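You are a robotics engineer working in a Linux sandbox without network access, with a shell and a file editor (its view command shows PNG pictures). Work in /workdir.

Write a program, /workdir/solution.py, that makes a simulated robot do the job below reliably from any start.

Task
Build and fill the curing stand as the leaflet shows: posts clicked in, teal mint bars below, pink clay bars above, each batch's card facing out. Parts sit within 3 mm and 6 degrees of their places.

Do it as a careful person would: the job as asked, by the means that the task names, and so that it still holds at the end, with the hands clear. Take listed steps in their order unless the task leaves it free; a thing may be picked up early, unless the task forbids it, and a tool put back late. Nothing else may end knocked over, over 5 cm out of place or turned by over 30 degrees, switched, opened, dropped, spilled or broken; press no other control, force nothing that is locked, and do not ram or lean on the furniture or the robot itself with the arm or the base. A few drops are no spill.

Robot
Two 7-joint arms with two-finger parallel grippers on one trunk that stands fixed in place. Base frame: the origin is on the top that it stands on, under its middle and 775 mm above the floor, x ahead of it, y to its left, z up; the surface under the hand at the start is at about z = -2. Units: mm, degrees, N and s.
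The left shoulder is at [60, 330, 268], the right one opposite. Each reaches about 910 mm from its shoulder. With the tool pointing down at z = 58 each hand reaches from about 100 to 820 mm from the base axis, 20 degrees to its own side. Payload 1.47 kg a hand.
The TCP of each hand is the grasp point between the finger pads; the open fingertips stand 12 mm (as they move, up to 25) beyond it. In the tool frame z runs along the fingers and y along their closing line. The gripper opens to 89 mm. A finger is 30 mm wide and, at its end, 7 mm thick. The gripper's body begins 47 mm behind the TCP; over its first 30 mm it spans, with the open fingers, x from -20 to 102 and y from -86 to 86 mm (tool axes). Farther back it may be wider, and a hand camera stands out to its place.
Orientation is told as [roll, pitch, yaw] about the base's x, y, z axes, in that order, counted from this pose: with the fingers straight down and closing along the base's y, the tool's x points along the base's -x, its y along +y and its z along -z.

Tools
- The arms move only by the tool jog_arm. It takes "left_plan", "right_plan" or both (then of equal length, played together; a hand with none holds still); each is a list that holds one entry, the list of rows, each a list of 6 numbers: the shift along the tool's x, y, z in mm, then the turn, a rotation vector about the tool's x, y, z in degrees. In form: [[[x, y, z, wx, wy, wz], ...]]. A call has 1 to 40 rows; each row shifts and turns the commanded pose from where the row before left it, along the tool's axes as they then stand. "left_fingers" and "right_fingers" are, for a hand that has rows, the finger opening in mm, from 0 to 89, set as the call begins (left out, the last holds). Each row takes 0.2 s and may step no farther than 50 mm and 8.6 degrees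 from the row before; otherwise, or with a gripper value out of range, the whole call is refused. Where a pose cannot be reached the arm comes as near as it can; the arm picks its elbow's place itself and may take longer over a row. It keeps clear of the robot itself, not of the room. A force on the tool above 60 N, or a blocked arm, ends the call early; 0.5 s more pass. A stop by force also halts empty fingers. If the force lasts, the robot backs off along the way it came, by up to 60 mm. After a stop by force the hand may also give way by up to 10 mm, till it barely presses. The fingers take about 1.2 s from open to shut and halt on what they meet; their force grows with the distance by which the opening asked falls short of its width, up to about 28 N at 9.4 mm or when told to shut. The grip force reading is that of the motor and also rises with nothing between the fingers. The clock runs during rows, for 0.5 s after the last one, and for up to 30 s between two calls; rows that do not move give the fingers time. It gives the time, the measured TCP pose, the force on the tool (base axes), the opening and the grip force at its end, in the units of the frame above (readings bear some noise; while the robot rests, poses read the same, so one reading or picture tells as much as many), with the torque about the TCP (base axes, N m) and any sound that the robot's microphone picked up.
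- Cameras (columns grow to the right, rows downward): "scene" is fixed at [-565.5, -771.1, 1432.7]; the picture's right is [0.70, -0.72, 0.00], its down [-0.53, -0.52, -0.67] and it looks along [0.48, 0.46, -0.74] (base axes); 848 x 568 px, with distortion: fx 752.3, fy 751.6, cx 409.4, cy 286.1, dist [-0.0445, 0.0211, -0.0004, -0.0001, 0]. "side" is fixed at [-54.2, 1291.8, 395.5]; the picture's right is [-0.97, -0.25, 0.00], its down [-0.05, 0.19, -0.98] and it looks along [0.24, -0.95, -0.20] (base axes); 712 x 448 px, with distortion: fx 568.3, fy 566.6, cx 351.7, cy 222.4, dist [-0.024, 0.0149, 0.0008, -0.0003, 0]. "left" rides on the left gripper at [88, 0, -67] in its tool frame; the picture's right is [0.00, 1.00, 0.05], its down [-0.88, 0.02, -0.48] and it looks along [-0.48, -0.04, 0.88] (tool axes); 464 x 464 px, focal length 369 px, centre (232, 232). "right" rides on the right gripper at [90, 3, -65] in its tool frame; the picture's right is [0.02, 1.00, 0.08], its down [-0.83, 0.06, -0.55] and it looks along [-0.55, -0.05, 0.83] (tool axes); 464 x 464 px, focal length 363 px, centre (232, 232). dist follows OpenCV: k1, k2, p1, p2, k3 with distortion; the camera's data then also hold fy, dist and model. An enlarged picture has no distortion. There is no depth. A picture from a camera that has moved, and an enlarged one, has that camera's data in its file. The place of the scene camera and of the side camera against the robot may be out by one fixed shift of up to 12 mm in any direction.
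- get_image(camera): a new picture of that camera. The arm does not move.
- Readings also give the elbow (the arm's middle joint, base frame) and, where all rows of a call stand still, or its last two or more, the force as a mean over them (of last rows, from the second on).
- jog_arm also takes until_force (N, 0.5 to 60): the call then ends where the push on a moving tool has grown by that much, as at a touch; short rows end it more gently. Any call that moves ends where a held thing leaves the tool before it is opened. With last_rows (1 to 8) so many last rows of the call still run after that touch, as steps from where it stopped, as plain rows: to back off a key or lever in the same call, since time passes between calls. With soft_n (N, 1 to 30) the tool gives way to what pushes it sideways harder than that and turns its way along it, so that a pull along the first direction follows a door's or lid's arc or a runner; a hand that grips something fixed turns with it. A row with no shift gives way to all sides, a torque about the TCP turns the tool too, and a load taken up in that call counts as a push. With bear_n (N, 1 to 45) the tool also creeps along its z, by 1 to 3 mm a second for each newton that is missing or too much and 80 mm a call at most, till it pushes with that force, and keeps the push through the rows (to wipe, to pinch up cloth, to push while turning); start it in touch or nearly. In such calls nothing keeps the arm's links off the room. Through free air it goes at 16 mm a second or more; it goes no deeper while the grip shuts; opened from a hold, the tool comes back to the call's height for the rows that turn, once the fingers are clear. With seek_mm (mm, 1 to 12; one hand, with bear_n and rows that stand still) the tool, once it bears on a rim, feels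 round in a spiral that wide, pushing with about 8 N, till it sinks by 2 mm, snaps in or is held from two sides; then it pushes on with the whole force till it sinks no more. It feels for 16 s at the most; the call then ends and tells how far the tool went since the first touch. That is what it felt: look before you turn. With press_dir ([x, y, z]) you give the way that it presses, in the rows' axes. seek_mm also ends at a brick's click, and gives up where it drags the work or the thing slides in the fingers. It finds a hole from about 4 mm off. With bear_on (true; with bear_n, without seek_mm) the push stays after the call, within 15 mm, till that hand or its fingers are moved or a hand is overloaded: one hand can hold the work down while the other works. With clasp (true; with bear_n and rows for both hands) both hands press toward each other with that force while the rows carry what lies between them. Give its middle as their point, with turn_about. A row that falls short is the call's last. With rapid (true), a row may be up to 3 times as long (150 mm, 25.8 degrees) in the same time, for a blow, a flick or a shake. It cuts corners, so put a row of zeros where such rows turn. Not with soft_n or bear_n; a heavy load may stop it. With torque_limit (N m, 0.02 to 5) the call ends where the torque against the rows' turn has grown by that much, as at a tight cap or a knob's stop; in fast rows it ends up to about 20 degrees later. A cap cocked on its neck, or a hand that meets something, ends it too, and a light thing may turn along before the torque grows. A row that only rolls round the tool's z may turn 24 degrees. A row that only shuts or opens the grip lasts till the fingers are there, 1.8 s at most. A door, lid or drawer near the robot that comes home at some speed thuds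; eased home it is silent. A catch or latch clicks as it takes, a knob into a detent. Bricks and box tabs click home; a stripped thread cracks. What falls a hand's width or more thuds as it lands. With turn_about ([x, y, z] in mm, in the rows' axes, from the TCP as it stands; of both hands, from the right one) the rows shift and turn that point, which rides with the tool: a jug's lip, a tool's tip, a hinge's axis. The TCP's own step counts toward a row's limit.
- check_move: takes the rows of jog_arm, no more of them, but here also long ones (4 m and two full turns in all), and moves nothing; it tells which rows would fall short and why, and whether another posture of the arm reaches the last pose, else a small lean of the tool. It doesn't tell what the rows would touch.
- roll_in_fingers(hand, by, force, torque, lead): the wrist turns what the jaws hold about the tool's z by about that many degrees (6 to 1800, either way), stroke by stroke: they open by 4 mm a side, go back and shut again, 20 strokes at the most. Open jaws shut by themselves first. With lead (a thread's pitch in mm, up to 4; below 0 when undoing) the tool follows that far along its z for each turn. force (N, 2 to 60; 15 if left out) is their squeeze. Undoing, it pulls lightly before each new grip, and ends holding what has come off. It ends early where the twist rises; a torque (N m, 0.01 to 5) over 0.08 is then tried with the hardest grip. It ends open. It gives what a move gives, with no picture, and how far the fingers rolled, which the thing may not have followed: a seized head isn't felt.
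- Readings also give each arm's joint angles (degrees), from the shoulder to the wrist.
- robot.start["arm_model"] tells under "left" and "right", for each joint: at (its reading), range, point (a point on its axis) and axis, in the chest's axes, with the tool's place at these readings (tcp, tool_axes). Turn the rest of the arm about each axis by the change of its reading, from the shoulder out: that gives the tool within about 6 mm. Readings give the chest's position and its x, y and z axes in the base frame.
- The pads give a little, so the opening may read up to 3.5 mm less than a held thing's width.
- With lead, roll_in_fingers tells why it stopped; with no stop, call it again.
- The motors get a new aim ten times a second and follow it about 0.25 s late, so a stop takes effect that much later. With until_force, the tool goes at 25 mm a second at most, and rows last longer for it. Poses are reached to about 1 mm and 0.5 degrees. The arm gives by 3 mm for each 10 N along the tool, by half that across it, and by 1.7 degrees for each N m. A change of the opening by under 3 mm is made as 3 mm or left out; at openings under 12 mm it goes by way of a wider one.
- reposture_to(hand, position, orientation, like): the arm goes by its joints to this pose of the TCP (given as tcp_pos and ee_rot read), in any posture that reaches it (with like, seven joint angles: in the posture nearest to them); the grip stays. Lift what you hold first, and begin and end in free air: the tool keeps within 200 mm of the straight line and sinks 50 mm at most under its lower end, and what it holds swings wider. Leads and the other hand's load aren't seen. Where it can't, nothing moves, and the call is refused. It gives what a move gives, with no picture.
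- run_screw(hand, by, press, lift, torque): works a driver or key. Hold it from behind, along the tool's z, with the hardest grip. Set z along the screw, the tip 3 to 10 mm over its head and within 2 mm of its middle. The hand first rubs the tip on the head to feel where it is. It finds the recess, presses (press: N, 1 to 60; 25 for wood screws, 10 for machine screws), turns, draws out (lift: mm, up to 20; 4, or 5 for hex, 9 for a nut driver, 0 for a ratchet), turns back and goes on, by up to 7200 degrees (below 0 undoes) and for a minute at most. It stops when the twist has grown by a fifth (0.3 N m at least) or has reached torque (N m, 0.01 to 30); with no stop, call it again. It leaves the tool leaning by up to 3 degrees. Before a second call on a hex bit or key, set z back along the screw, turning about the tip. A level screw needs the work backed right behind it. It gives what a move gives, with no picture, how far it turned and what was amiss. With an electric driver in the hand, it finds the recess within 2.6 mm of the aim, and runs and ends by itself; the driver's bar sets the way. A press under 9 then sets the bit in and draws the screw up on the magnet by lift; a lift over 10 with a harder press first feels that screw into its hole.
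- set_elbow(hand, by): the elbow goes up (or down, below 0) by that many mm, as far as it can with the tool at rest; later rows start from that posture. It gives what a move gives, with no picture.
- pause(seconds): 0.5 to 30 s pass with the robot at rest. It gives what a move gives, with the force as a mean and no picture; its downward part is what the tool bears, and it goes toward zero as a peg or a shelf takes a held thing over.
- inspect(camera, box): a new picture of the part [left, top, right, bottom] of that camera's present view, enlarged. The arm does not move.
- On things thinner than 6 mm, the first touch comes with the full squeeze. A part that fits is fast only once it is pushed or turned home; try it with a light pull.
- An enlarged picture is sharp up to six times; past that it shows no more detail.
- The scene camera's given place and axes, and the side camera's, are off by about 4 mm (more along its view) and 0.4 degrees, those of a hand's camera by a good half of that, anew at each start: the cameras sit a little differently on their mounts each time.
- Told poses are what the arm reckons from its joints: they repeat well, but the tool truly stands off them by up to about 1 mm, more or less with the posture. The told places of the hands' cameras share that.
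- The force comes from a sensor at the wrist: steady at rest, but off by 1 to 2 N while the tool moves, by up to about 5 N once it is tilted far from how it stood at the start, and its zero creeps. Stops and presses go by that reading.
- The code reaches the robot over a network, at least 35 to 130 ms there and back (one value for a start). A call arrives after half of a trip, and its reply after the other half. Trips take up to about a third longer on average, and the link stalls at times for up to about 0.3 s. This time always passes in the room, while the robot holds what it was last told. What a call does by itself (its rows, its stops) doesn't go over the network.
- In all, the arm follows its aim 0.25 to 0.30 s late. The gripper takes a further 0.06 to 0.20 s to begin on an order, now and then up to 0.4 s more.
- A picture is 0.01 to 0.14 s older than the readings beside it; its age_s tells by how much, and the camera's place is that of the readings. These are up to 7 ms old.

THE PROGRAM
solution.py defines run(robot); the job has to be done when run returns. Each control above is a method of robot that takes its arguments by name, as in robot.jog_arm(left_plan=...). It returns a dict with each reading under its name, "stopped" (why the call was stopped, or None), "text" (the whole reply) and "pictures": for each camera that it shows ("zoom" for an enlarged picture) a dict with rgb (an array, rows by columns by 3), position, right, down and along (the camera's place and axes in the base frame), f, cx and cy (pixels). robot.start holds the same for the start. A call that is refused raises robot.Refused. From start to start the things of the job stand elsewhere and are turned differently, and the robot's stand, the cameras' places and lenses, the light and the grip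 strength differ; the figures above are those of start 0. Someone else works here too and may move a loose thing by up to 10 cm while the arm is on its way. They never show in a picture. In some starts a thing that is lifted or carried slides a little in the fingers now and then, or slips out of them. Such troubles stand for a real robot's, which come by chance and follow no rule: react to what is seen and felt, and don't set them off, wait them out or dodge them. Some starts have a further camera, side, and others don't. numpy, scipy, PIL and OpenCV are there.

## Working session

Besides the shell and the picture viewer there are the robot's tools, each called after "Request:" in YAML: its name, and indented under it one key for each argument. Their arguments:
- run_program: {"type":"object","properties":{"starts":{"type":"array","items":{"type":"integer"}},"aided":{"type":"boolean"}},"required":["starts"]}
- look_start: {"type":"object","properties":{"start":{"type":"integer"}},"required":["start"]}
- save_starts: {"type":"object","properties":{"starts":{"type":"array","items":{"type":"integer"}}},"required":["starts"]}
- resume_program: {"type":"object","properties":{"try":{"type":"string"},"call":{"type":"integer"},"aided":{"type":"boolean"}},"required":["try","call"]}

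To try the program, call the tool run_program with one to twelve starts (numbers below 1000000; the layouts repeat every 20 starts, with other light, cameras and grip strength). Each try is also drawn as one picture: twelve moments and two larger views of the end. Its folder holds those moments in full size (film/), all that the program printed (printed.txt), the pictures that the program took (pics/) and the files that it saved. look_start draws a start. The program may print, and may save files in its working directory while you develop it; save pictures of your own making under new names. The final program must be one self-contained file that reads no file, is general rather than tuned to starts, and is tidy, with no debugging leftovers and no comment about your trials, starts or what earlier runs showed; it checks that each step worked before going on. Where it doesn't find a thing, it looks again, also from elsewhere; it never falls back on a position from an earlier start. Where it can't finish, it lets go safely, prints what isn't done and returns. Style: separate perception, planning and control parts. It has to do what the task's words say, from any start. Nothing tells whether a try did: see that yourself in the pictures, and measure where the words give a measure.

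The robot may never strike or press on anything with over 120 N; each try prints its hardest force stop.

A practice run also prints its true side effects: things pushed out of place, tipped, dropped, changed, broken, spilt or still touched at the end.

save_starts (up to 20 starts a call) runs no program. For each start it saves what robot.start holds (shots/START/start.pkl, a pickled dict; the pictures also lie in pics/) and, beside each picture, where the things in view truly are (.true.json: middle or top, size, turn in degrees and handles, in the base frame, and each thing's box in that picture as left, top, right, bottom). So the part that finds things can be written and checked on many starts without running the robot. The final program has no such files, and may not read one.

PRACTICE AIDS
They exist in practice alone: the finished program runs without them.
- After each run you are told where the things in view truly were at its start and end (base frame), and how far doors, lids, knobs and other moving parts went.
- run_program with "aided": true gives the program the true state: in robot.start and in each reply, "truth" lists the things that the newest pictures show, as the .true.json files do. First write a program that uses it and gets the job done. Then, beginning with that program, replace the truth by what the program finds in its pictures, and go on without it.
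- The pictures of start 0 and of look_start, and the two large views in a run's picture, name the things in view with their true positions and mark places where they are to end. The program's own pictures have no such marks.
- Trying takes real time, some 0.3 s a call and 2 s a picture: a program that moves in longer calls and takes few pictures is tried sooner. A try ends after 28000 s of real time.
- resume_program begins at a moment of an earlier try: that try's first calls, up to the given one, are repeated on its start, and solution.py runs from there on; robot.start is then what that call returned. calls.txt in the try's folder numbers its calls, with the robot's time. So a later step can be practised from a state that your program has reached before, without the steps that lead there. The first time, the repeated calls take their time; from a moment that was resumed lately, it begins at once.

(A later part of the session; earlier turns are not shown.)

```bash
cd /workdir && ls && wc -l src/*.py && cat mk.sh && python3 dev/sum.py 019 | head -60
```

```text
dev
mk.sh
pics
runs
shots
solution.py
src
src_bak1
start0
t_truth.py
v
    18 src/00_head.py
   124 src/10_geometry.py
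    50 src/20_robot_model.py
    85 src/21_chain.py
   299 src/22_parts.py
   139 src/30_view.py
    58 src/31_colours.py
   170 src/32_fit.py
   206 src/33_search.py
   131 src/34_scene.py
    31 src/40_seats.py
   168 src/50_space.py
   226 src/52_transfer.py
   187 src/60_arm.py
   164 src/62_pilot.py
    77 src/64_fitting.py
   247 src/70_job.py
  2380 total
#!/bin/sh
# mk.sh [tail [state.pkl [experiment.py]]]
cd /workdir; cat src/*.py ${1:+dev/$1} > solution.py
[ -n "$2" ] && [ "$2" != "-" ] && python3 -c "
import zlib,base64
print('RESUME =',base64.b64encode(zlib.compress(open('$2','rb').read())))" >> solution.py
[ -n "$3" ] && cat dev/$3 >> solution.py
python3 -c "import solution"
== 019_start4
TAKE mint card left [438. 528. 3.] w2 slant 4 cost 4.1 call 192
 fit3 leave mint card 1 0.84 [ 0. -0.4 0.3 3.3 -0.1 -0.4] err [-0.7 -0.8 -0.2] tilt 4
TAKE post left [474. 442. 100.] w14 slant 0 cost 0.3 call 245
 seat True [ 0.2 0.6 -4.1 0. -0. 0.1] F [ 0. -0.7 1. ]
TAKE clay bar right [ 325. -119. 27.] w61 slant 0 cost 0.5 call 354
 fit35 approach clay bar 1 0.82 [ 0.8 -1.2 1.1 -0. 0. -0.1] err [ 0.7 -0.5 2.8] tilt 0
TAKE clay bar right [ 507. -162. 25.] w22 slant 0 cost 0.9 call 370
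 press 4 Fz 12 side 1 False
TAKE clay bar left [237. 379. 26.] w61 slant 20 cost 7.8 call 441
 press 3 Fz 12 side 4 False
TAKE clay card left [ 378. -226. 2.] w2 slant 5 cost 4.9 call 462
 fit54 approach clay card 2 0.89 [ 0.1 1.5 0.5 5.3 -0. 0.2]
 fit56 leave clay card 1 0.85 [ 0.7 -0.7 0.6 3. -0.1 -0.3] err [-0.6 -0.8 0.6] tilt 4
The stand is built and filled.
TILTS [('upper shelf', 0), ('mint soap bar', 0), ('mint card', 4), ('clay soap bar', 0), ('clay card', 4), ('shelf post', 0)]
END t 882.5 real 438 cpu 18
```

```bash
cd /workdir && cat src/70_job.py
```

```text
# ======================================================================================
# Control: the job
# ======================================================================================

STEPS = ("mint bar", "mint card", "post", "upper shelf", "clay bar", "clay card")
CHECKED_STEPS = ("post", "clay card")
STEADY = np.array([0.8, 0.3, 0.8, 0.3, 0.8, 0.3])
SLID = np.array([8.0, 0.3, 8.0, 0.3, 15.0, 0.3])
FAR_SLIDES = [(x, 0, z, 0, pitch, 0) for x, z, pitch in itertools.product((-16, 0, 16), (0, 12), (-50, -25, 0, 25, 50))]
ARM_ERROR = np.array([0.8, 0.8, 0.1, 0.02, 0.02, 0.15])


class Transfer:
    """Takes one thing with one arm and sets it down."""

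    def __init__(self, pilot, picking):
        self.pilot, self.scene, self.planner = pilot, pilot.scene, pilot.planner
        self.arm = pilot.rig.arm(picking.hand)
        self.picking, self.thing, self.width = picking, picking.thing, picking.width
        self.held = inverse(picking.reach.tool) @ self.thing.pose
        self.opening = min(self.width + 2 * handling(self.thing).taking, FULL_OPENING)

    def carry_out(self, needed):
        """If the thing does not go into a seat, it is set on a free spot, or back where it was."""
        arm, thing = self.arm, self.thing
        try:
            self.take(needed)
            former = Seat(thing.name, thing.pose, depth=self.picking.seats[0].depth)
            for seats in (self.picking.seats, *self.planner.free_seats(thing), [former]):
                pose = self.put(seats)
                if pose is not None:
                    break
            self.leave(self.put_down_here() if pose is None else pose)
        except Slip:
            self.scene.last_seen = origin(arm.pose)
            arm.slide(raised(arm.aim, 40), stride=10)
            raise Trouble(f"the {thing.name} slipped out of the fingers") from None

    def take(self, needed):
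        """Grips the thing and lifts it. Its edges must have the needed support in the pictures."""
        arm, thing = self.arm, self.thing
        self.pilot.park(self.pilot.rig.other(arm))
        views = self.side_views()
        self.pilot.travel(arm, self.picking.reach.posture)
        arm.set_fingers(self.opening)
        tool, rating = self.approach(views, needed)
        if not self.is_between_fingers(tool, rating - 0.12):
            arm.slide(backed_off(tool, HOVER), stride=15)
            tool, _ = self.approach([], max(needed, rating - 0.15))
        if not arm.is_at(tool, 3.5) or not self.grip():
            arm.set_fingers(self.opening)
            arm.slide(backed_off(tool, HOVER), stride=15)
            arm.shunned.append(self.picking.reach.posture)
            self.scene.lose(thing)
            raise Trouble(f"the fingers did not get hold of the {thing.name}")
        self.scene.take(thing)
        self.hold(inverse(nudge(step_between(tool, arm.pose) * [1, 0, 1, 0, 1, 0])) @ self.held)
        arm.back_off(HOVER, gently=20)

    def side_views(self):
        """A card is looked at from the side as well, since the hand that grips it sees it edge on."""
        thing, facing = self.thing, heading(self.thing.pose[:3, 1])
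        angles = [(facing + turned, 35) for turned in (0, 180, 40, -40, 140, -140)]
        looking = isinstance(thing.shape, Card) and self.pilot.face(self.arm, thing.middle, 270, angles)
        return [self.arm.view()] if looking else []

    def approach(self, views, needed):
        """Looks at the thing and its neighbours and lowers the open fingers. Gives the grip and the edges' support."""
        thing, scene, views = self.thing, self.scene, views + [self.arm.view()]
        for other in [other for other in scene.things if np.linalg.norm(other.position - thing.position) < 110]:
            if other not in scene.seated:
                scene.confirm(other, views, needed if other is thing else 0.35)
        if thing not in scene.things:
            raise Trouble(f"the {thing.name} is not where it was")
        tool = thing.pose @ inverse(self.held)
        if not np.isfinite(self.planner.tightness([tool], self.opening, scene.obstacles(thing), 0.0)[0]):
            raise Trouble(f"there is no room for that grip on the {thing.name}")
        self.arm.slide(tool, stride=5, until_force=6)
        return tool, support(thing, views, scene.screens(thing))

    def is_between_fingers(self, tool, needed):
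        return self.arm.is_at(tool, 3.5) and staying(self.thing, [self.arm.view()], self.scene.screens(self.thing)) > needed

    def grip(self):
        self.arm.set_fingers(0)
        return max(self.width - 5, 0.6) < self.arm.opening < self.width + 3

    def hold(self, held):
        self.held = held
        self.arm.load, self.arm.least_opening = self.thing.at(held).boxes, max(self.width - 6, 0.6)

    def check_hold(self, view):
        """Sees how the thing sits in the fingers, and tells whether that is about as before."""
        pads = view.tool @ shift(z=fingertip_depth(self.width) - 10)
        thing, screens = self.thing.at(view.tool @ self.held), self.scene.screens()
        rating, fitted = best_fit(thing, [view], screens, (STEADY, SLID), pads)
        for step in FAR_SLIDES if rating < 0.5 else ():
            slid = thing.at(pads @ nudge(step) @ inverse(pads) @ thing.pose)
            other = fit(slid, [view], SLID, pads, (10.0, 5.0, 3.0, 1.5), screens)
            other_rating = support(other, [view], screens) - 0.15
            if other_rating > max(rating, 0.4):
                rating, fitted = other_rating, other
        change = step_between(self.held, inverse(view.tool) @ fitted.pose)
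        self.hold(inverse(view.tool) @ fitted.pose)
        return abs(change).max() < 6

    def put(self, seats):
        """Brings the thing into one of the seats and gives its pose there, or None if it does not go in."""
        arm, thing = self.arm, self.thing
        for _ in range(4):
            placing = self.planner.placing(arm.hand, thing, self.held, self.width, seats)
            if placing is None:
                break
            seat, goal = placing.seat, placing.goal
            elsewhere = [other for other in seats if np.linalg.norm(origin(other.pose) - origin(seat.pose)) > 1]
            if not self.carry(placing.reach):
                seats = elsewhere or seats
                continue
            view = arm.view()
            if self.check_hold(view):
                if seat.rack:
                    screens = self.scene.screens(seat.rack) + thing.at(view.tool @ self.held).screens
                    seen = fit(seat.rack, [view], ARM_ERROR, shift(*origin(goal)), (2.5, 1.5), screens)
                    goal = seen.pose @ inverse(seat.rack.pose) @ goal
                seating = SEATING[type(thing.shape)] if seat.depth else set_down
                if seating(arm, thing, self.held, goal @ inverse(self.held), seat.depth):
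                    return placing.goal
                seats = seats if seat.depth else elsewhere
            arm.back_off(HOVER - height_over(arm, placing.reach.tool), gently=20)
        return None

    def carry(self, reach):
        """Brings the thing over its place and tells whether that worked."""
        over = backed_off(reach.tool, LOOK)
        with suppress(Trouble):
            self.pilot.travel(self.arm, reach.posture)
            self.arm.slide(over, stride=14, rest=1)
        return self.arm.is_at(over, 4.0)

    def put_down_here(self):
        """Lowers the thing onto whatever is under it and gives its pose there."""
        arm = self.arm
        arm.slide(raised(arm.aim, self.scene.floor - origin(arm.pose)[2]), stride=5, until_force=4)
        return arm.pose @ self.held

    def leave(self, pose):
        arm, thing = self.arm, self.thing
        arm.load, thing.pose = [], pose
        arm.set_fingers(self.width + 2 * handling(thing).leaving)
        self.scene.things.append(thing)
        arm.back_off(HOVER, gently=28)
        self.scene.confirm(thing, [arm.view()])


class Job:
    """Works through the leaflet's steps."""
    MOST_TROUBLES = 12

    def __init__(self, robot):
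        self.rig = Rig(robot)
        self.pilot = Pilot(self.rig)
        self.lookout = Lookout(self.pilot)
        self.scene, self.busy_hand = None, HANDS[1]

    def left_to_do(self):
        seated = [thing.name for thing in self.scene.seated] if self.scene else []
        return {name: PARTS[name][2] - seated.count(name) for name in STEPS if seated.count(name) < PARTS[name][2]}

    def work(self):
        self.scene = self.lookout.get_to_know()
        troubles, fewest = 0, np.inf
        while self.left_to_do() and troubles < self.MOST_TROUBLES:
            try:
                self.step(troubles)
            except Trouble as trouble:
                print(f"Looking again: {trouble}.")
            left = sum(self.left_to_do().values())
            troubles, fewest = (0, left) if left < fewest else (troubles + 1, fewest)

    def step(self, troubles):
        """Moves one thing. After troubles, the choices vary and a poorer sight of a thing will do."""
        scene, name = self.scene, next(iter(self.left_to_do()))
        if scene.missing() and (scene.missing() != self.lookout.not_found or troubles):
            self.lookout.find_missing()
        self.tick_off(name)
        loose, seats = self.open_work(name)
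        if name == next(iter(self.left_to_do()), None):
            if not loose:
                raise Trouble(f"a {name} is nowhere to be seen")
            picking = self.pilot.planner.next_transfer(loose, seats, self.busy_hand, whim=max(troubles - 1, 0))
            if not picking:
                scene.lose(loose[0])
                raise Trouble(f"there is no way to take the {name}")
            self.busy_hand, self.rig.clicked = picking.hand, False
            Transfer(self.pilot, picking).carry_out(needed=max(0.6 - 0.08 * troubles, 0.3))
            self.tick_off(name)
        if name in CHECKED_STEPS and name not in self.left_to_do():
            self.lookout.look_around(scene.base.position)

    def open_work(self, name):
        """The loose parts of that name, and their empty seats."""
        scene = self.scene
        seats = [seat for seat in seats_for(name, scene)
                 if not any(thing.name == name and seat.misfit(thing) < 3 for thing in scene.seated)]
        return [thing for thing in scene.named(name) if thing not in scene.seated], seats

    def tick_off(self, name):
        """Notes the parts that are seen in their seats; a post must also have clicked."""
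        for thing, seat in itertools.product(*self.open_work(name)):
            if seat.misfit(thing) < 1:
                if isinstance(thing.shape, Post):
                    self.press_home(thing)
                self.scene.seated.append(thing)

    def press_home(self, post):
        """Presses on the post's pin with the shut fingertips until it clicks or goes no deeper."""
        rig = self.rig
        if not rig.clicked:
            plan = self.pilot.planner.pressing(post, self.busy_hand, heading(-rig.arm(self.busy_hand).pose[:3, 0]))
            if plan is None:
                raise Trouble("there is no way to press on the post")
            self.busy_hand, reach = plan
            arm = rig.arm(self.busy_hand)
            self.pilot.park(rig.other(arm))
            self.pilot.travel(arm, reach.posture)
            arm.slide(raised(reach.tool, 12), opening=0, stride=12, rest=1)
            arm.slide(raised(reach.tool, -10), stride=2, until_force=5)
            press(arm, 47, lambda: rig.clicked or height_over(arm, reach.tool) < -8)
            height = height_over(arm, reach.tool)
            arm.slide(raised(reach.tool, LOOK))
            if not rig.clicked and not -8 < height < 3:
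                self.scene.lose(post)
                raise Trouble("the post did not click in")
        rig.clicked = False


def run(robot):
    job = Job(robot)
    try:
        job.work()
    except Trouble as trouble:
        print(f"Stopping: {trouble}.")
    for arm in job.rig.arms if job.pilot.planner else []:
        with suppress(Trouble):
            job.pilot.park(arm)
    left = ", ".join(f"{count} x {name}" for name, count in job.left_to_do().items())
    print(f"Not done: {left}." if left else "The stand is built and filled.")
```

```bash
cd /workdir && ./mk.sh tail_log.py && cat src/60_arm.py src/62_pilot.py src/64_fitting.py
```

```text
# ======================================================================================
# Control: arms and cameras
# ======================================================================================

class Trouble(Exception):
    """A step did not work out; the job looks again and goes on."""


class Slip(Exception):
    """A held thing has left the fingers."""


class Rig:
    """The robot and its latest readings."""

    def __init__(self, robot):
        self.robot = robot
        self.readings, self.clicked = dict(robot.start), False
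        self.arms = [Arm(self, hand) for hand in HANDS]

    def call(self, control, **arguments):
        reply = getattr(self.robot, control)(**arguments)
        self.readings.update(reply)
        self.clicked |= any(line.startswith("heard") and ("snap" in line or "click" in line)
                            for line in reply["text"].splitlines())
        return reply

    def arm(self, hand):
        return self.arms[HANDS.index(hand)]

    def other(self, arm):
        return self.arms[1 - self.arms.index(arm)]

    def balls(self, looking=None):
        """Balls that cover the robot, but for the hand that looks."""
        bodies = [arm.chain.body(arm.joints)[:len(ARM_BALLS) if arm is looking else None] for arm in self.arms]
        return np.concatenate(bodies + [MAST_BALLS])


class Arm:
    """One arm with its gripper and camera."""
    STILL = [0.0] * 6

    def __init__(self, rig, hand):
        self.rig, self.hand = rig, hand
        start = rig.robot.start
        self.chain = Chain(start["arm_model"][hand], np.array(start["chest position"]))
        picture = rig.robot.get_image(camera=hand)["pictures"][hand]
        self.mount = Mount(inverse(self.pose) @ camera_pose(picture))
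        self.focal, self.centre = picture["f"], np.array([picture["cx"], picture["cy"]])
        self.picture_size = np.array(picture["rgb"].shape[1::-1])
        self.aim, self.load, self.least_opening = self.pose, [], 0.0
        self.shunned, self.visited = [], []

    def reading(self, name):
        return np.array(self.rig.readings[f"{self.hand}_{name}"], float)

    @property
    def pose(self):
        pose = shift(*self.reading("tcp_pos"))
        pose[:3, :3] = Rotation.from_euler("xyz", self.reading("ee_rot"), degrees=True).as_matrix()
        return pose @ TOOL_DOWN

    @property
    def joints(self):
        return self.reading("joint angles")

    @property
    def opening(self):
        return float(self.reading("width"))

    @property
    def force(self):
        return self.reading("force")

    @property
    def shape(self):
        return gripper_shape(self.opening) + self.load

    def call(self, control, **arguments):
        """Gives the robot an order for this arm, and notices if its load is gone afterwards."""
        reply = self.rig.call(control, **arguments)
        if self.load and ("left the tool" in (reply["stopped"] or "") or self.opening < self.least_opening):
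            self.aim, self.load = self.pose, []
            raise Slip
        return reply

    def jog(self, rows, opening=None, **options):
        """Plays the rows, in several calls if need be, and returns the last reply."""
        if opening is not None:
            options[f"{self.hand}_fingers"] = float(np.clip(opening, 0, FULL_OPENING))
        for first in range(0, len(rows), 40):
            options[f"{self.hand}_plan"] = [np.array(rows[first:first + 40], float).tolist()]
            reply = self.call("jog_arm", **options)
            if reply["stopped"]:
                break
        start = self.aim
        for row in rows:
            self.aim = self.aim @ nudge(row)
        if reply["stopped"]:
            way = origin(self.aim) - origin(start)
            self.aim = blend(start, self.aim, (origin(self.pose) - origin(start)) @ way / (way @ way + 1e-6))
        give = 1.5 if reply["stopped"] else 6.0 + np.linalg.norm(self.force)
        if "bear_n" in options or "soft_n" in options or not self.is_at(self.aim, give):
            self.aim = self.pose
        return reply

    def is_at(self, pose, within):
        return abs(step_between(pose, self.pose)).max() < within

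    def rows_through(self, poses, stride=25.0, swing=7.0):
        """Rows from the commanded pose through the given ones, none longer than stride and swing."""
        rows = []
        for start, end in zip([self.aim] + poses, poses):
            step = step_between(start, end)
            count = 1 + int(max(np.linalg.norm(step[:3]) / stride, np.linalg.norm(step[3:]) / swing))
            marks = [blend(start, end, share) for share in np.linspace(0, 1, count + 1)]
            rows += [step_between(a, b) for a, b in zip(marks, marks[1:])]
        return rows

    def slide(self, pose, opening=None, stride=25.0, swing=7.0, rest=0, **options):
        """Moves straight to a pose and stands still for some rows."""
        return self.jog(self.rows_through([pose], stride, swing) + [self.STILL] * rest, opening, **options)

    def back_off(self, distance, gently):
        """Rises away from a grip, slowly over the first part of the way."""
        rows = self.rows_through([backed_off(self.aim, gently)], 7)
        return self.jog(rows + self.rows_through([backed_off(self.aim, distance - gently)]) + [self.STILL])

    def trim(self, pose, points, within):
        """Shifts sideways until the points that ride on the tool are where the pose puts them."""
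        for _ in range(6):
            error = (apply(self.pose, points) - apply(pose, points)).mean(0) * [1, 1, 0]
            if np.linalg.norm(error) < within:
                break
            aim = shift(*-0.5 * error) @ self.aim
            self.jog(self.rows_through([raised(aim, 1.5), aim]))

    def set_fingers(self, opening):
        return self.jog([self.STILL] * 2, opening)

    def reposture(self, joints):
        """Goes to a posture by the joints. Returns the reply, or None if the robot declines."""
        pose = self.chain.tool(joints)[0]
        angles = Rotation.from_matrix((pose @ TOOL_DOWN)[:3, :3]).as_euler("xyz", degrees=True)
        try:
            reply = self.call("reposture_to", hand=self.hand, position=origin(pose).tolist(),
                              orientation=angles.tolist(), like=joints.tolist())
        except self.rig.robot.Refused:
            return None
        self.aim = pose if not reply["stopped"] and self.is_at(pose, 6.0) else self.pose
        return reply

    def follow(self, poses):
        """Leads the tool through the poses if the robot says that it can, and tells whether it arrived."""
        rows = self.rows_through(list(poses))[:40]
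        if "fall short" not in self.rig.robot.check_move(**{f"{self.hand}_plan": [np.array(rows).tolist()]})["text"]:
            self.jog(rows)
        return self.is_at(poses[-1], 4.0)

    def picture(self, points=None):
        """A picture from the hand, enlarged around the given points if there are any."""
        if points is None:
            return self.rig.robot.get_image(camera=self.hand)["pictures"][self.hand]
        local = apply(inverse(self.pose @ self.mount.pose), points)
        pixels = local[:, :2] / np.maximum(local[:, 2:], 10) * self.focal + self.centre
        low, high = np.clip([pixels.min(0), pixels.max(0)], 0, self.picture_size)
        half = np.clip((high - low).max() / 2, self.picture_size.min() / 11, self.picture_size.min() / 2)
        middle = np.clip((low + high) / 2, half, self.picture_size - half)
        box = [int(edge) for edge in np.r_[middle - half, middle + half]]
        return self.rig.robot.inspect(camera=self.hand, box=box)["pictures"]["zoom"]

    def view(self, points=None):
        return View(self.picture(points), self.rig.balls(self), self.mount, self.opening)

    def fingertip_views(self):
        """Enlarged pictures of each fingertip at two openings, each with the fingers that it shows."""
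        pairs = []
        for opening in (30.0, FULL_OPENING):
            self.set_fingers(opening)
            for side in (1, -1):
                tip = [0, side * (opening / 2 + 3), fingertip_depth(opening) - 8]
                view = View(self.picture(apply(self.pose, tip + 20 * BALL_POINTS)), [], self.mount)
                pairs.append((view, Thing("fingers", Fingertips(self.opening), "", view.tool)))
        return pairs


class Pilot:
    """Moves one arm at a time through free space, with the other one parked."""

    def __init__(self, rig):
        self.rig = rig
        self.scene = self.planner = None

    def adopt(self, scene):
        arms = self.rig.arms
        self.scene = scene
        self.planner = Planner(scene, {arm.hand: arm.chain for arm in arms}, {arm.hand: arm.shunned for arm in arms})

    def space(self, arm):
        other = self.rig.other(arm)
        obstacles = self.scene.obstacles() if self.scene else UNSEEN_ROOM
        return Space(arm.chain, obstacles, other.chain.body(other.joints), arm.load, arm.shunned)

    def travel(self, arm, posture):
        """Takes the arm to a posture. One that it cannot get to is shunned from then on."""
        for _ in range(2):
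            there = abs(posture - arm.joints).max() < 1
            route = [] if there else self.space(arm).route(arm.joints, posture, arm.shape, arm.visited[-8:])
            halt = posture if route is None else next((joints for joints in route if not self.swing(arm, joints)), None)
            if halt is None:
                arm.visited += route
                return
            arm.shunned.append(halt)
        raise Trouble(f"the {arm.hand} arm found no free way")

    def swing(self, arm, joints, halvings=2):
        """Turns all joints evenly and tells whether that worked. A way that bows far or is declined is gone in parts."""
        tools = arm.chain.tool(even_turn(arm.joints, joints))
        path = tools[:, :3, 3]
        chord = np.linspace(path[0], path[-1], len(path))
        if np.linalg.norm(path - chord, axis=1).max() < 170 and path[:, 2].min() > chord[:, 2].min() - 35:
            reply = arm.reposture(joints)
            if reply is not None:
                return not reply["stopped"]
            if not halvings:
                return arm.follow(tools[1:])
            halvings -= 1
        return all(self.swing(arm, part, halvings) for part in ((arm.joints + joints) / 2, joints))

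    def park(self, arm):
        self.travel(arm, self.planner.parked[arm.hand])

    def face(self, arm, target, distance, angles):
        """Turns the hand's camera on a target from one of several directions, each a heading and a slant."""
        space, sight, options = self.space(arm), unit([0, -0.15, 1]), []
        along = arm.mount.pose[:3, :3] @ sight
        for yaw, lean in angles:
            pose = tool_pose([0, 0, 0], yaw, heading([along[2], -along[0]]) - lean)
            pose = shift(*target - apply(pose @ arm.mount.pose, distance * sight)) @ pose
            if space.obstacles.gaps(pose, arm.shape)[0] > 15:
                posture, cost = space.posture([pose], arm.joints)
                options += [(cost + abs(lean - angles[0][1]) / 10, posture)] if cost < 6 else []
        for _, posture in sorted(options, key=lambda option: option[0])[:3]:
            with suppress(Trouble):
                self.travel(arm, posture)
                arm.set_fingers(FULL_OPENING)
                return True
        return False


UNSEEN_ROOM = Obstacles([Box.spanning(np.eye(4), (-1500, -1500, -40), (1500, 1500, 180))])
FROM_ABOVE = list(itertools.product(range(0, 360, 45), (0, 22)))


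class Lookout:
    """Takes the pictures from which the scene is known."""
    SURVEY_SPOTS = np.array([(170, -270, 0), (170, 20, 0), (380, 200, 0), (480, 40, 0), (450, -250, 0)], float)

    def __init__(self, pilot):
        self.pilot, self.rig = pilot, pilot.rig
        self.sides = dict(zip(self.rig.arms, (-1, 1)))
        self.not_found = {}

    def get_to_know(self):
        base, views = self.measure_base()
        scene = Scene(base)
        scene.survey(views)
        self.pilot.adopt(scene)
        return scene

    def measure_base(self):
        """Finds and measures the base and corrects the cameras on it. Gives the base and views of the whole table."""
        base, views, fingertips = self.find_base()
        self.pilot.adopt(Scene(base))
        wide, close = views + self.survey_views(), []
        for turned in (0, 35, -35):
            for arm in self.rig.arms:
                self.study_base(arm, turned, wide, close)
            measured = calibrate(calibrate(base, wide, fingertips, (10, 6, 3)), wide + close, fingertips, (3, 1.5, 1))
            if all(support(measured, [view for view in close if view.mount is arm.mount]) > 0.6 for arm in self.rig.arms):
                return measured, wide
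            for arm in self.rig.arms:
                arm.mount.correction = np.eye(4)
        raise Trouble("the base could not be measured")

    def find_base(self):
        views, fingertips = [], []
        for ahead, aside, yaw in ((400, 130, 25), (330, 300, 0), (480, 200, 45)):
            for arm, side in self.sides.items():
                if self.pilot.face(arm, np.array([ahead, -side * aside, 0]), 600, [(side * yaw, 16)]):
                    views.append(arm.view())
            fingertips = fingertips or [pair for arm in self.rig.arms for pair in arm.fingertip_views()]
            base = find_base(views)
            if base:
                return calibrate(base, views, fingertips, (10, 6, 3, 1.5)), views, fingertips
        raise Trouble("the base is not in sight")

    def study_base(self, arm, turned, wide, close):
        """Adds views of the whole base and of both of its ends from several sides."""
        ground = self.pilot.scene.ground
        self.pilot.park(self.rig.other(arm))
        for around, lean in ((20, 25), (90, 30), (160, 0), (90, -20)):
            yaw = heading(ground[:3, 1]) + self.sides[arm] * around + turned
            if self.pilot.face(arm, apply(ground, 20 * EZ), 410, [(yaw + extra, lean) for extra in (0, 20, -20)]):
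                wide.append(arm.view())
                close += [arm.view(apply(ground, [end, 0, 20]) + 60 * BALL_POINTS) for end in (-150, 150)]

    def survey_views(self, scatter=0.0):
        views = []
        for arm, side in self.sides.items():
            self.pilot.park(self.rig.other(arm))
            for spot in self.SURVEY_SPOTS * [side, 1, 1]:
                target = apply(self.pilot.scene.ground, spot + CHANCE.uniform(-scatter, scatter, 3) * [1, 1, 0])
                if self.pilot.face(arm, target, 520, FROM_ABOVE):
                    views.append(arm.view())
        return views

    def views_around(self, point):
        """Views of a place from up to four sides."""
        views, first = [], CHANCE.uniform(0, 90)
        for arm in sorted(self.rig.arms, key=lambda arm: abs(np.linalg.norm((point - arm.chain.shoulder)[:2]) - 380)):
            for yaw in first + np.arange(0, 360, 90) if len(views) < 3 else []:
                self.pilot.park(self.rig.other(arm))
                if self.pilot.face(arm, point, 430, [(yaw, 20), (yaw + 180, -20), (yaw + 30, 12)]):
                    views.append(arm.view())
        return views

    def look_around(self, point):
        scene = self.pilot.scene
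        point = np.r_[point[:2], scene.floor + 40]
        self.update(self.views_around(point), point)

    def find_missing(self):
        """Looks where something was last seen, and then all over the table from new places."""
        scene = self.pilot.scene
        if scene.last_seen is not None:
            self.look_around(scene.last_seen)
        if scene.missing():
            self.update(self.survey_views(scatter=70), None)
        self.not_found = scene.missing()

    def update(self, views, around):
        scene = self.pilot.scene
        for thing in list(scene.things):
            if around is None or np.linalg.norm((thing.position - around)[:2]) < 200:
                scene.confirm(thing, views)
        for tumbled in (False, True) if views else ():
            scene.find_missing(views, around, tumbled)


# ======================================================================================
# Control: putting a held part into its seat
# ======================================================================================

def height_over(arm, tool):
    return origin(arm.pose)[2] - origin(tool)[2]


def touch_down(arm, tool, depth, foot, within):
    """Lowers the held part until it meets something, and tells how far that is above its seat."""
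    above = raised(tool, depth + 6)
    if not arm.slide(above, stride=5, until_force=5)["stopped"]:
        arm.trim(above, foot, within)
        arm.slide(raised(arm.aim, -depth - 11), stride=1.5, until_force=4)
    return height_over(arm, tool)


def press(arm, force, done):
    """Presses straight down, harder and harder, until done or at that force, and lets up again."""
    start = arm.aim
    for _ in range(16):
        if done() or arm.force[2] > force:
            break
        astray = np.clip(origin(arm.pose) - origin(start) - 0.3 * arm.force, -3, 3)
        arm.slide(shift(-astray[0], -astray[1], -3) @ arm.aim, stride=2.5)
    arm.slide(raised(start, height_over(arm, start)), stride=6)


def set_down(arm, thing, held, tool, depth):
    """Lowers a part into its place. Where it catches on the way in, it is pressed lightly."""
    if 2 < touch_down(arm, tool, depth, [origin(held)], 0.7) < depth - 1.5:
        press(arm, 8, lambda: height_over(arm, tool) < 1.5)
    return abs(height_over(arm, tool)) < 3.5


def seat_post(arm, post, held, tool, depth):
    """Sticks the post into its socket, where it may still have to be pressed home."""
    foot = apply(held, [-Post.LENGTH * post.shape.scale * EZ])
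    if depth - 5 < touch_down(arm, tool, depth, foot, 0.8) < depth + 5:
        arm.jog([arm.STILL] * 3, bear_n=8, seek_mm=4, press_dir=(-arm.pose[2, :3]).tolist())
    return height_over(arm, tool) < depth - 6


def seat_card(arm, card, held, tool, depth):
    """Dips one corner into the slot, slides it to the slot's end, and swings the rest in.

    Meanwhile the card leans forward, which keeps the rear finger off the bars. It ends upright at the slot's front.
    """
    goal = tool @ held
    end = min((1, -1), key=lambda side: slant(goal @ turn(y=-6 * side) @ inverse(held)))
    corner = shift(x=-end * Card.WIDTH / 2 * card.shape.scale[0])

    def pose(sunk, inward, tilt, back, lean=3.5):
        foot = goal @ shift(end * inward, back, depth - sunk) @ turn(x=lean)
        return foot @ corner @ turn(y=-end * tilt) @ inverse(held @ corner)

    arm.jog(arm.rows_through([pose(-30, 4, 6, -3), pose(-4, 4, 6, -3)], 5, 2), until_force=4)
    for back in (0.0, 0.9, -0.9, 1.8, -1.8):
        over = pose(-4, 4, 6, back)
        arm.slide(over, stride=3, swing=2, until_force=8)
        if not arm.is_at(over, 3.0):
            break
        arm.trim(over, [origin(held @ corner)], 0.4)
        drift = shift(*(origin(arm.aim) - origin(over))[:2])
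        if not arm.slide(drift @ pose(4, 4, 6, back), stride=1.5, until_force=3)["stopped"]:
            arm.jog(arm.rows_through([drift @ pose(4, -1.2, 6, back), drift @ pose(4.5, -1.2, 0, back)], 1.5, 1.5))
            arm.slide(drift @ pose(depth + 4, 0, 0, back), stride=1.5, until_force=5)
            height = height_over(arm, tool)
            if height < 2.5:
                arm.slide(drift @ pose(depth - height - 0.3, 0, 0, back - 0.9, lean=0), stride=1.5, swing=1)
            return height < 2.5
    return False


SEATING = {Bar: set_down, Post: seat_post, Shelf: set_down, Card: seat_card}
```

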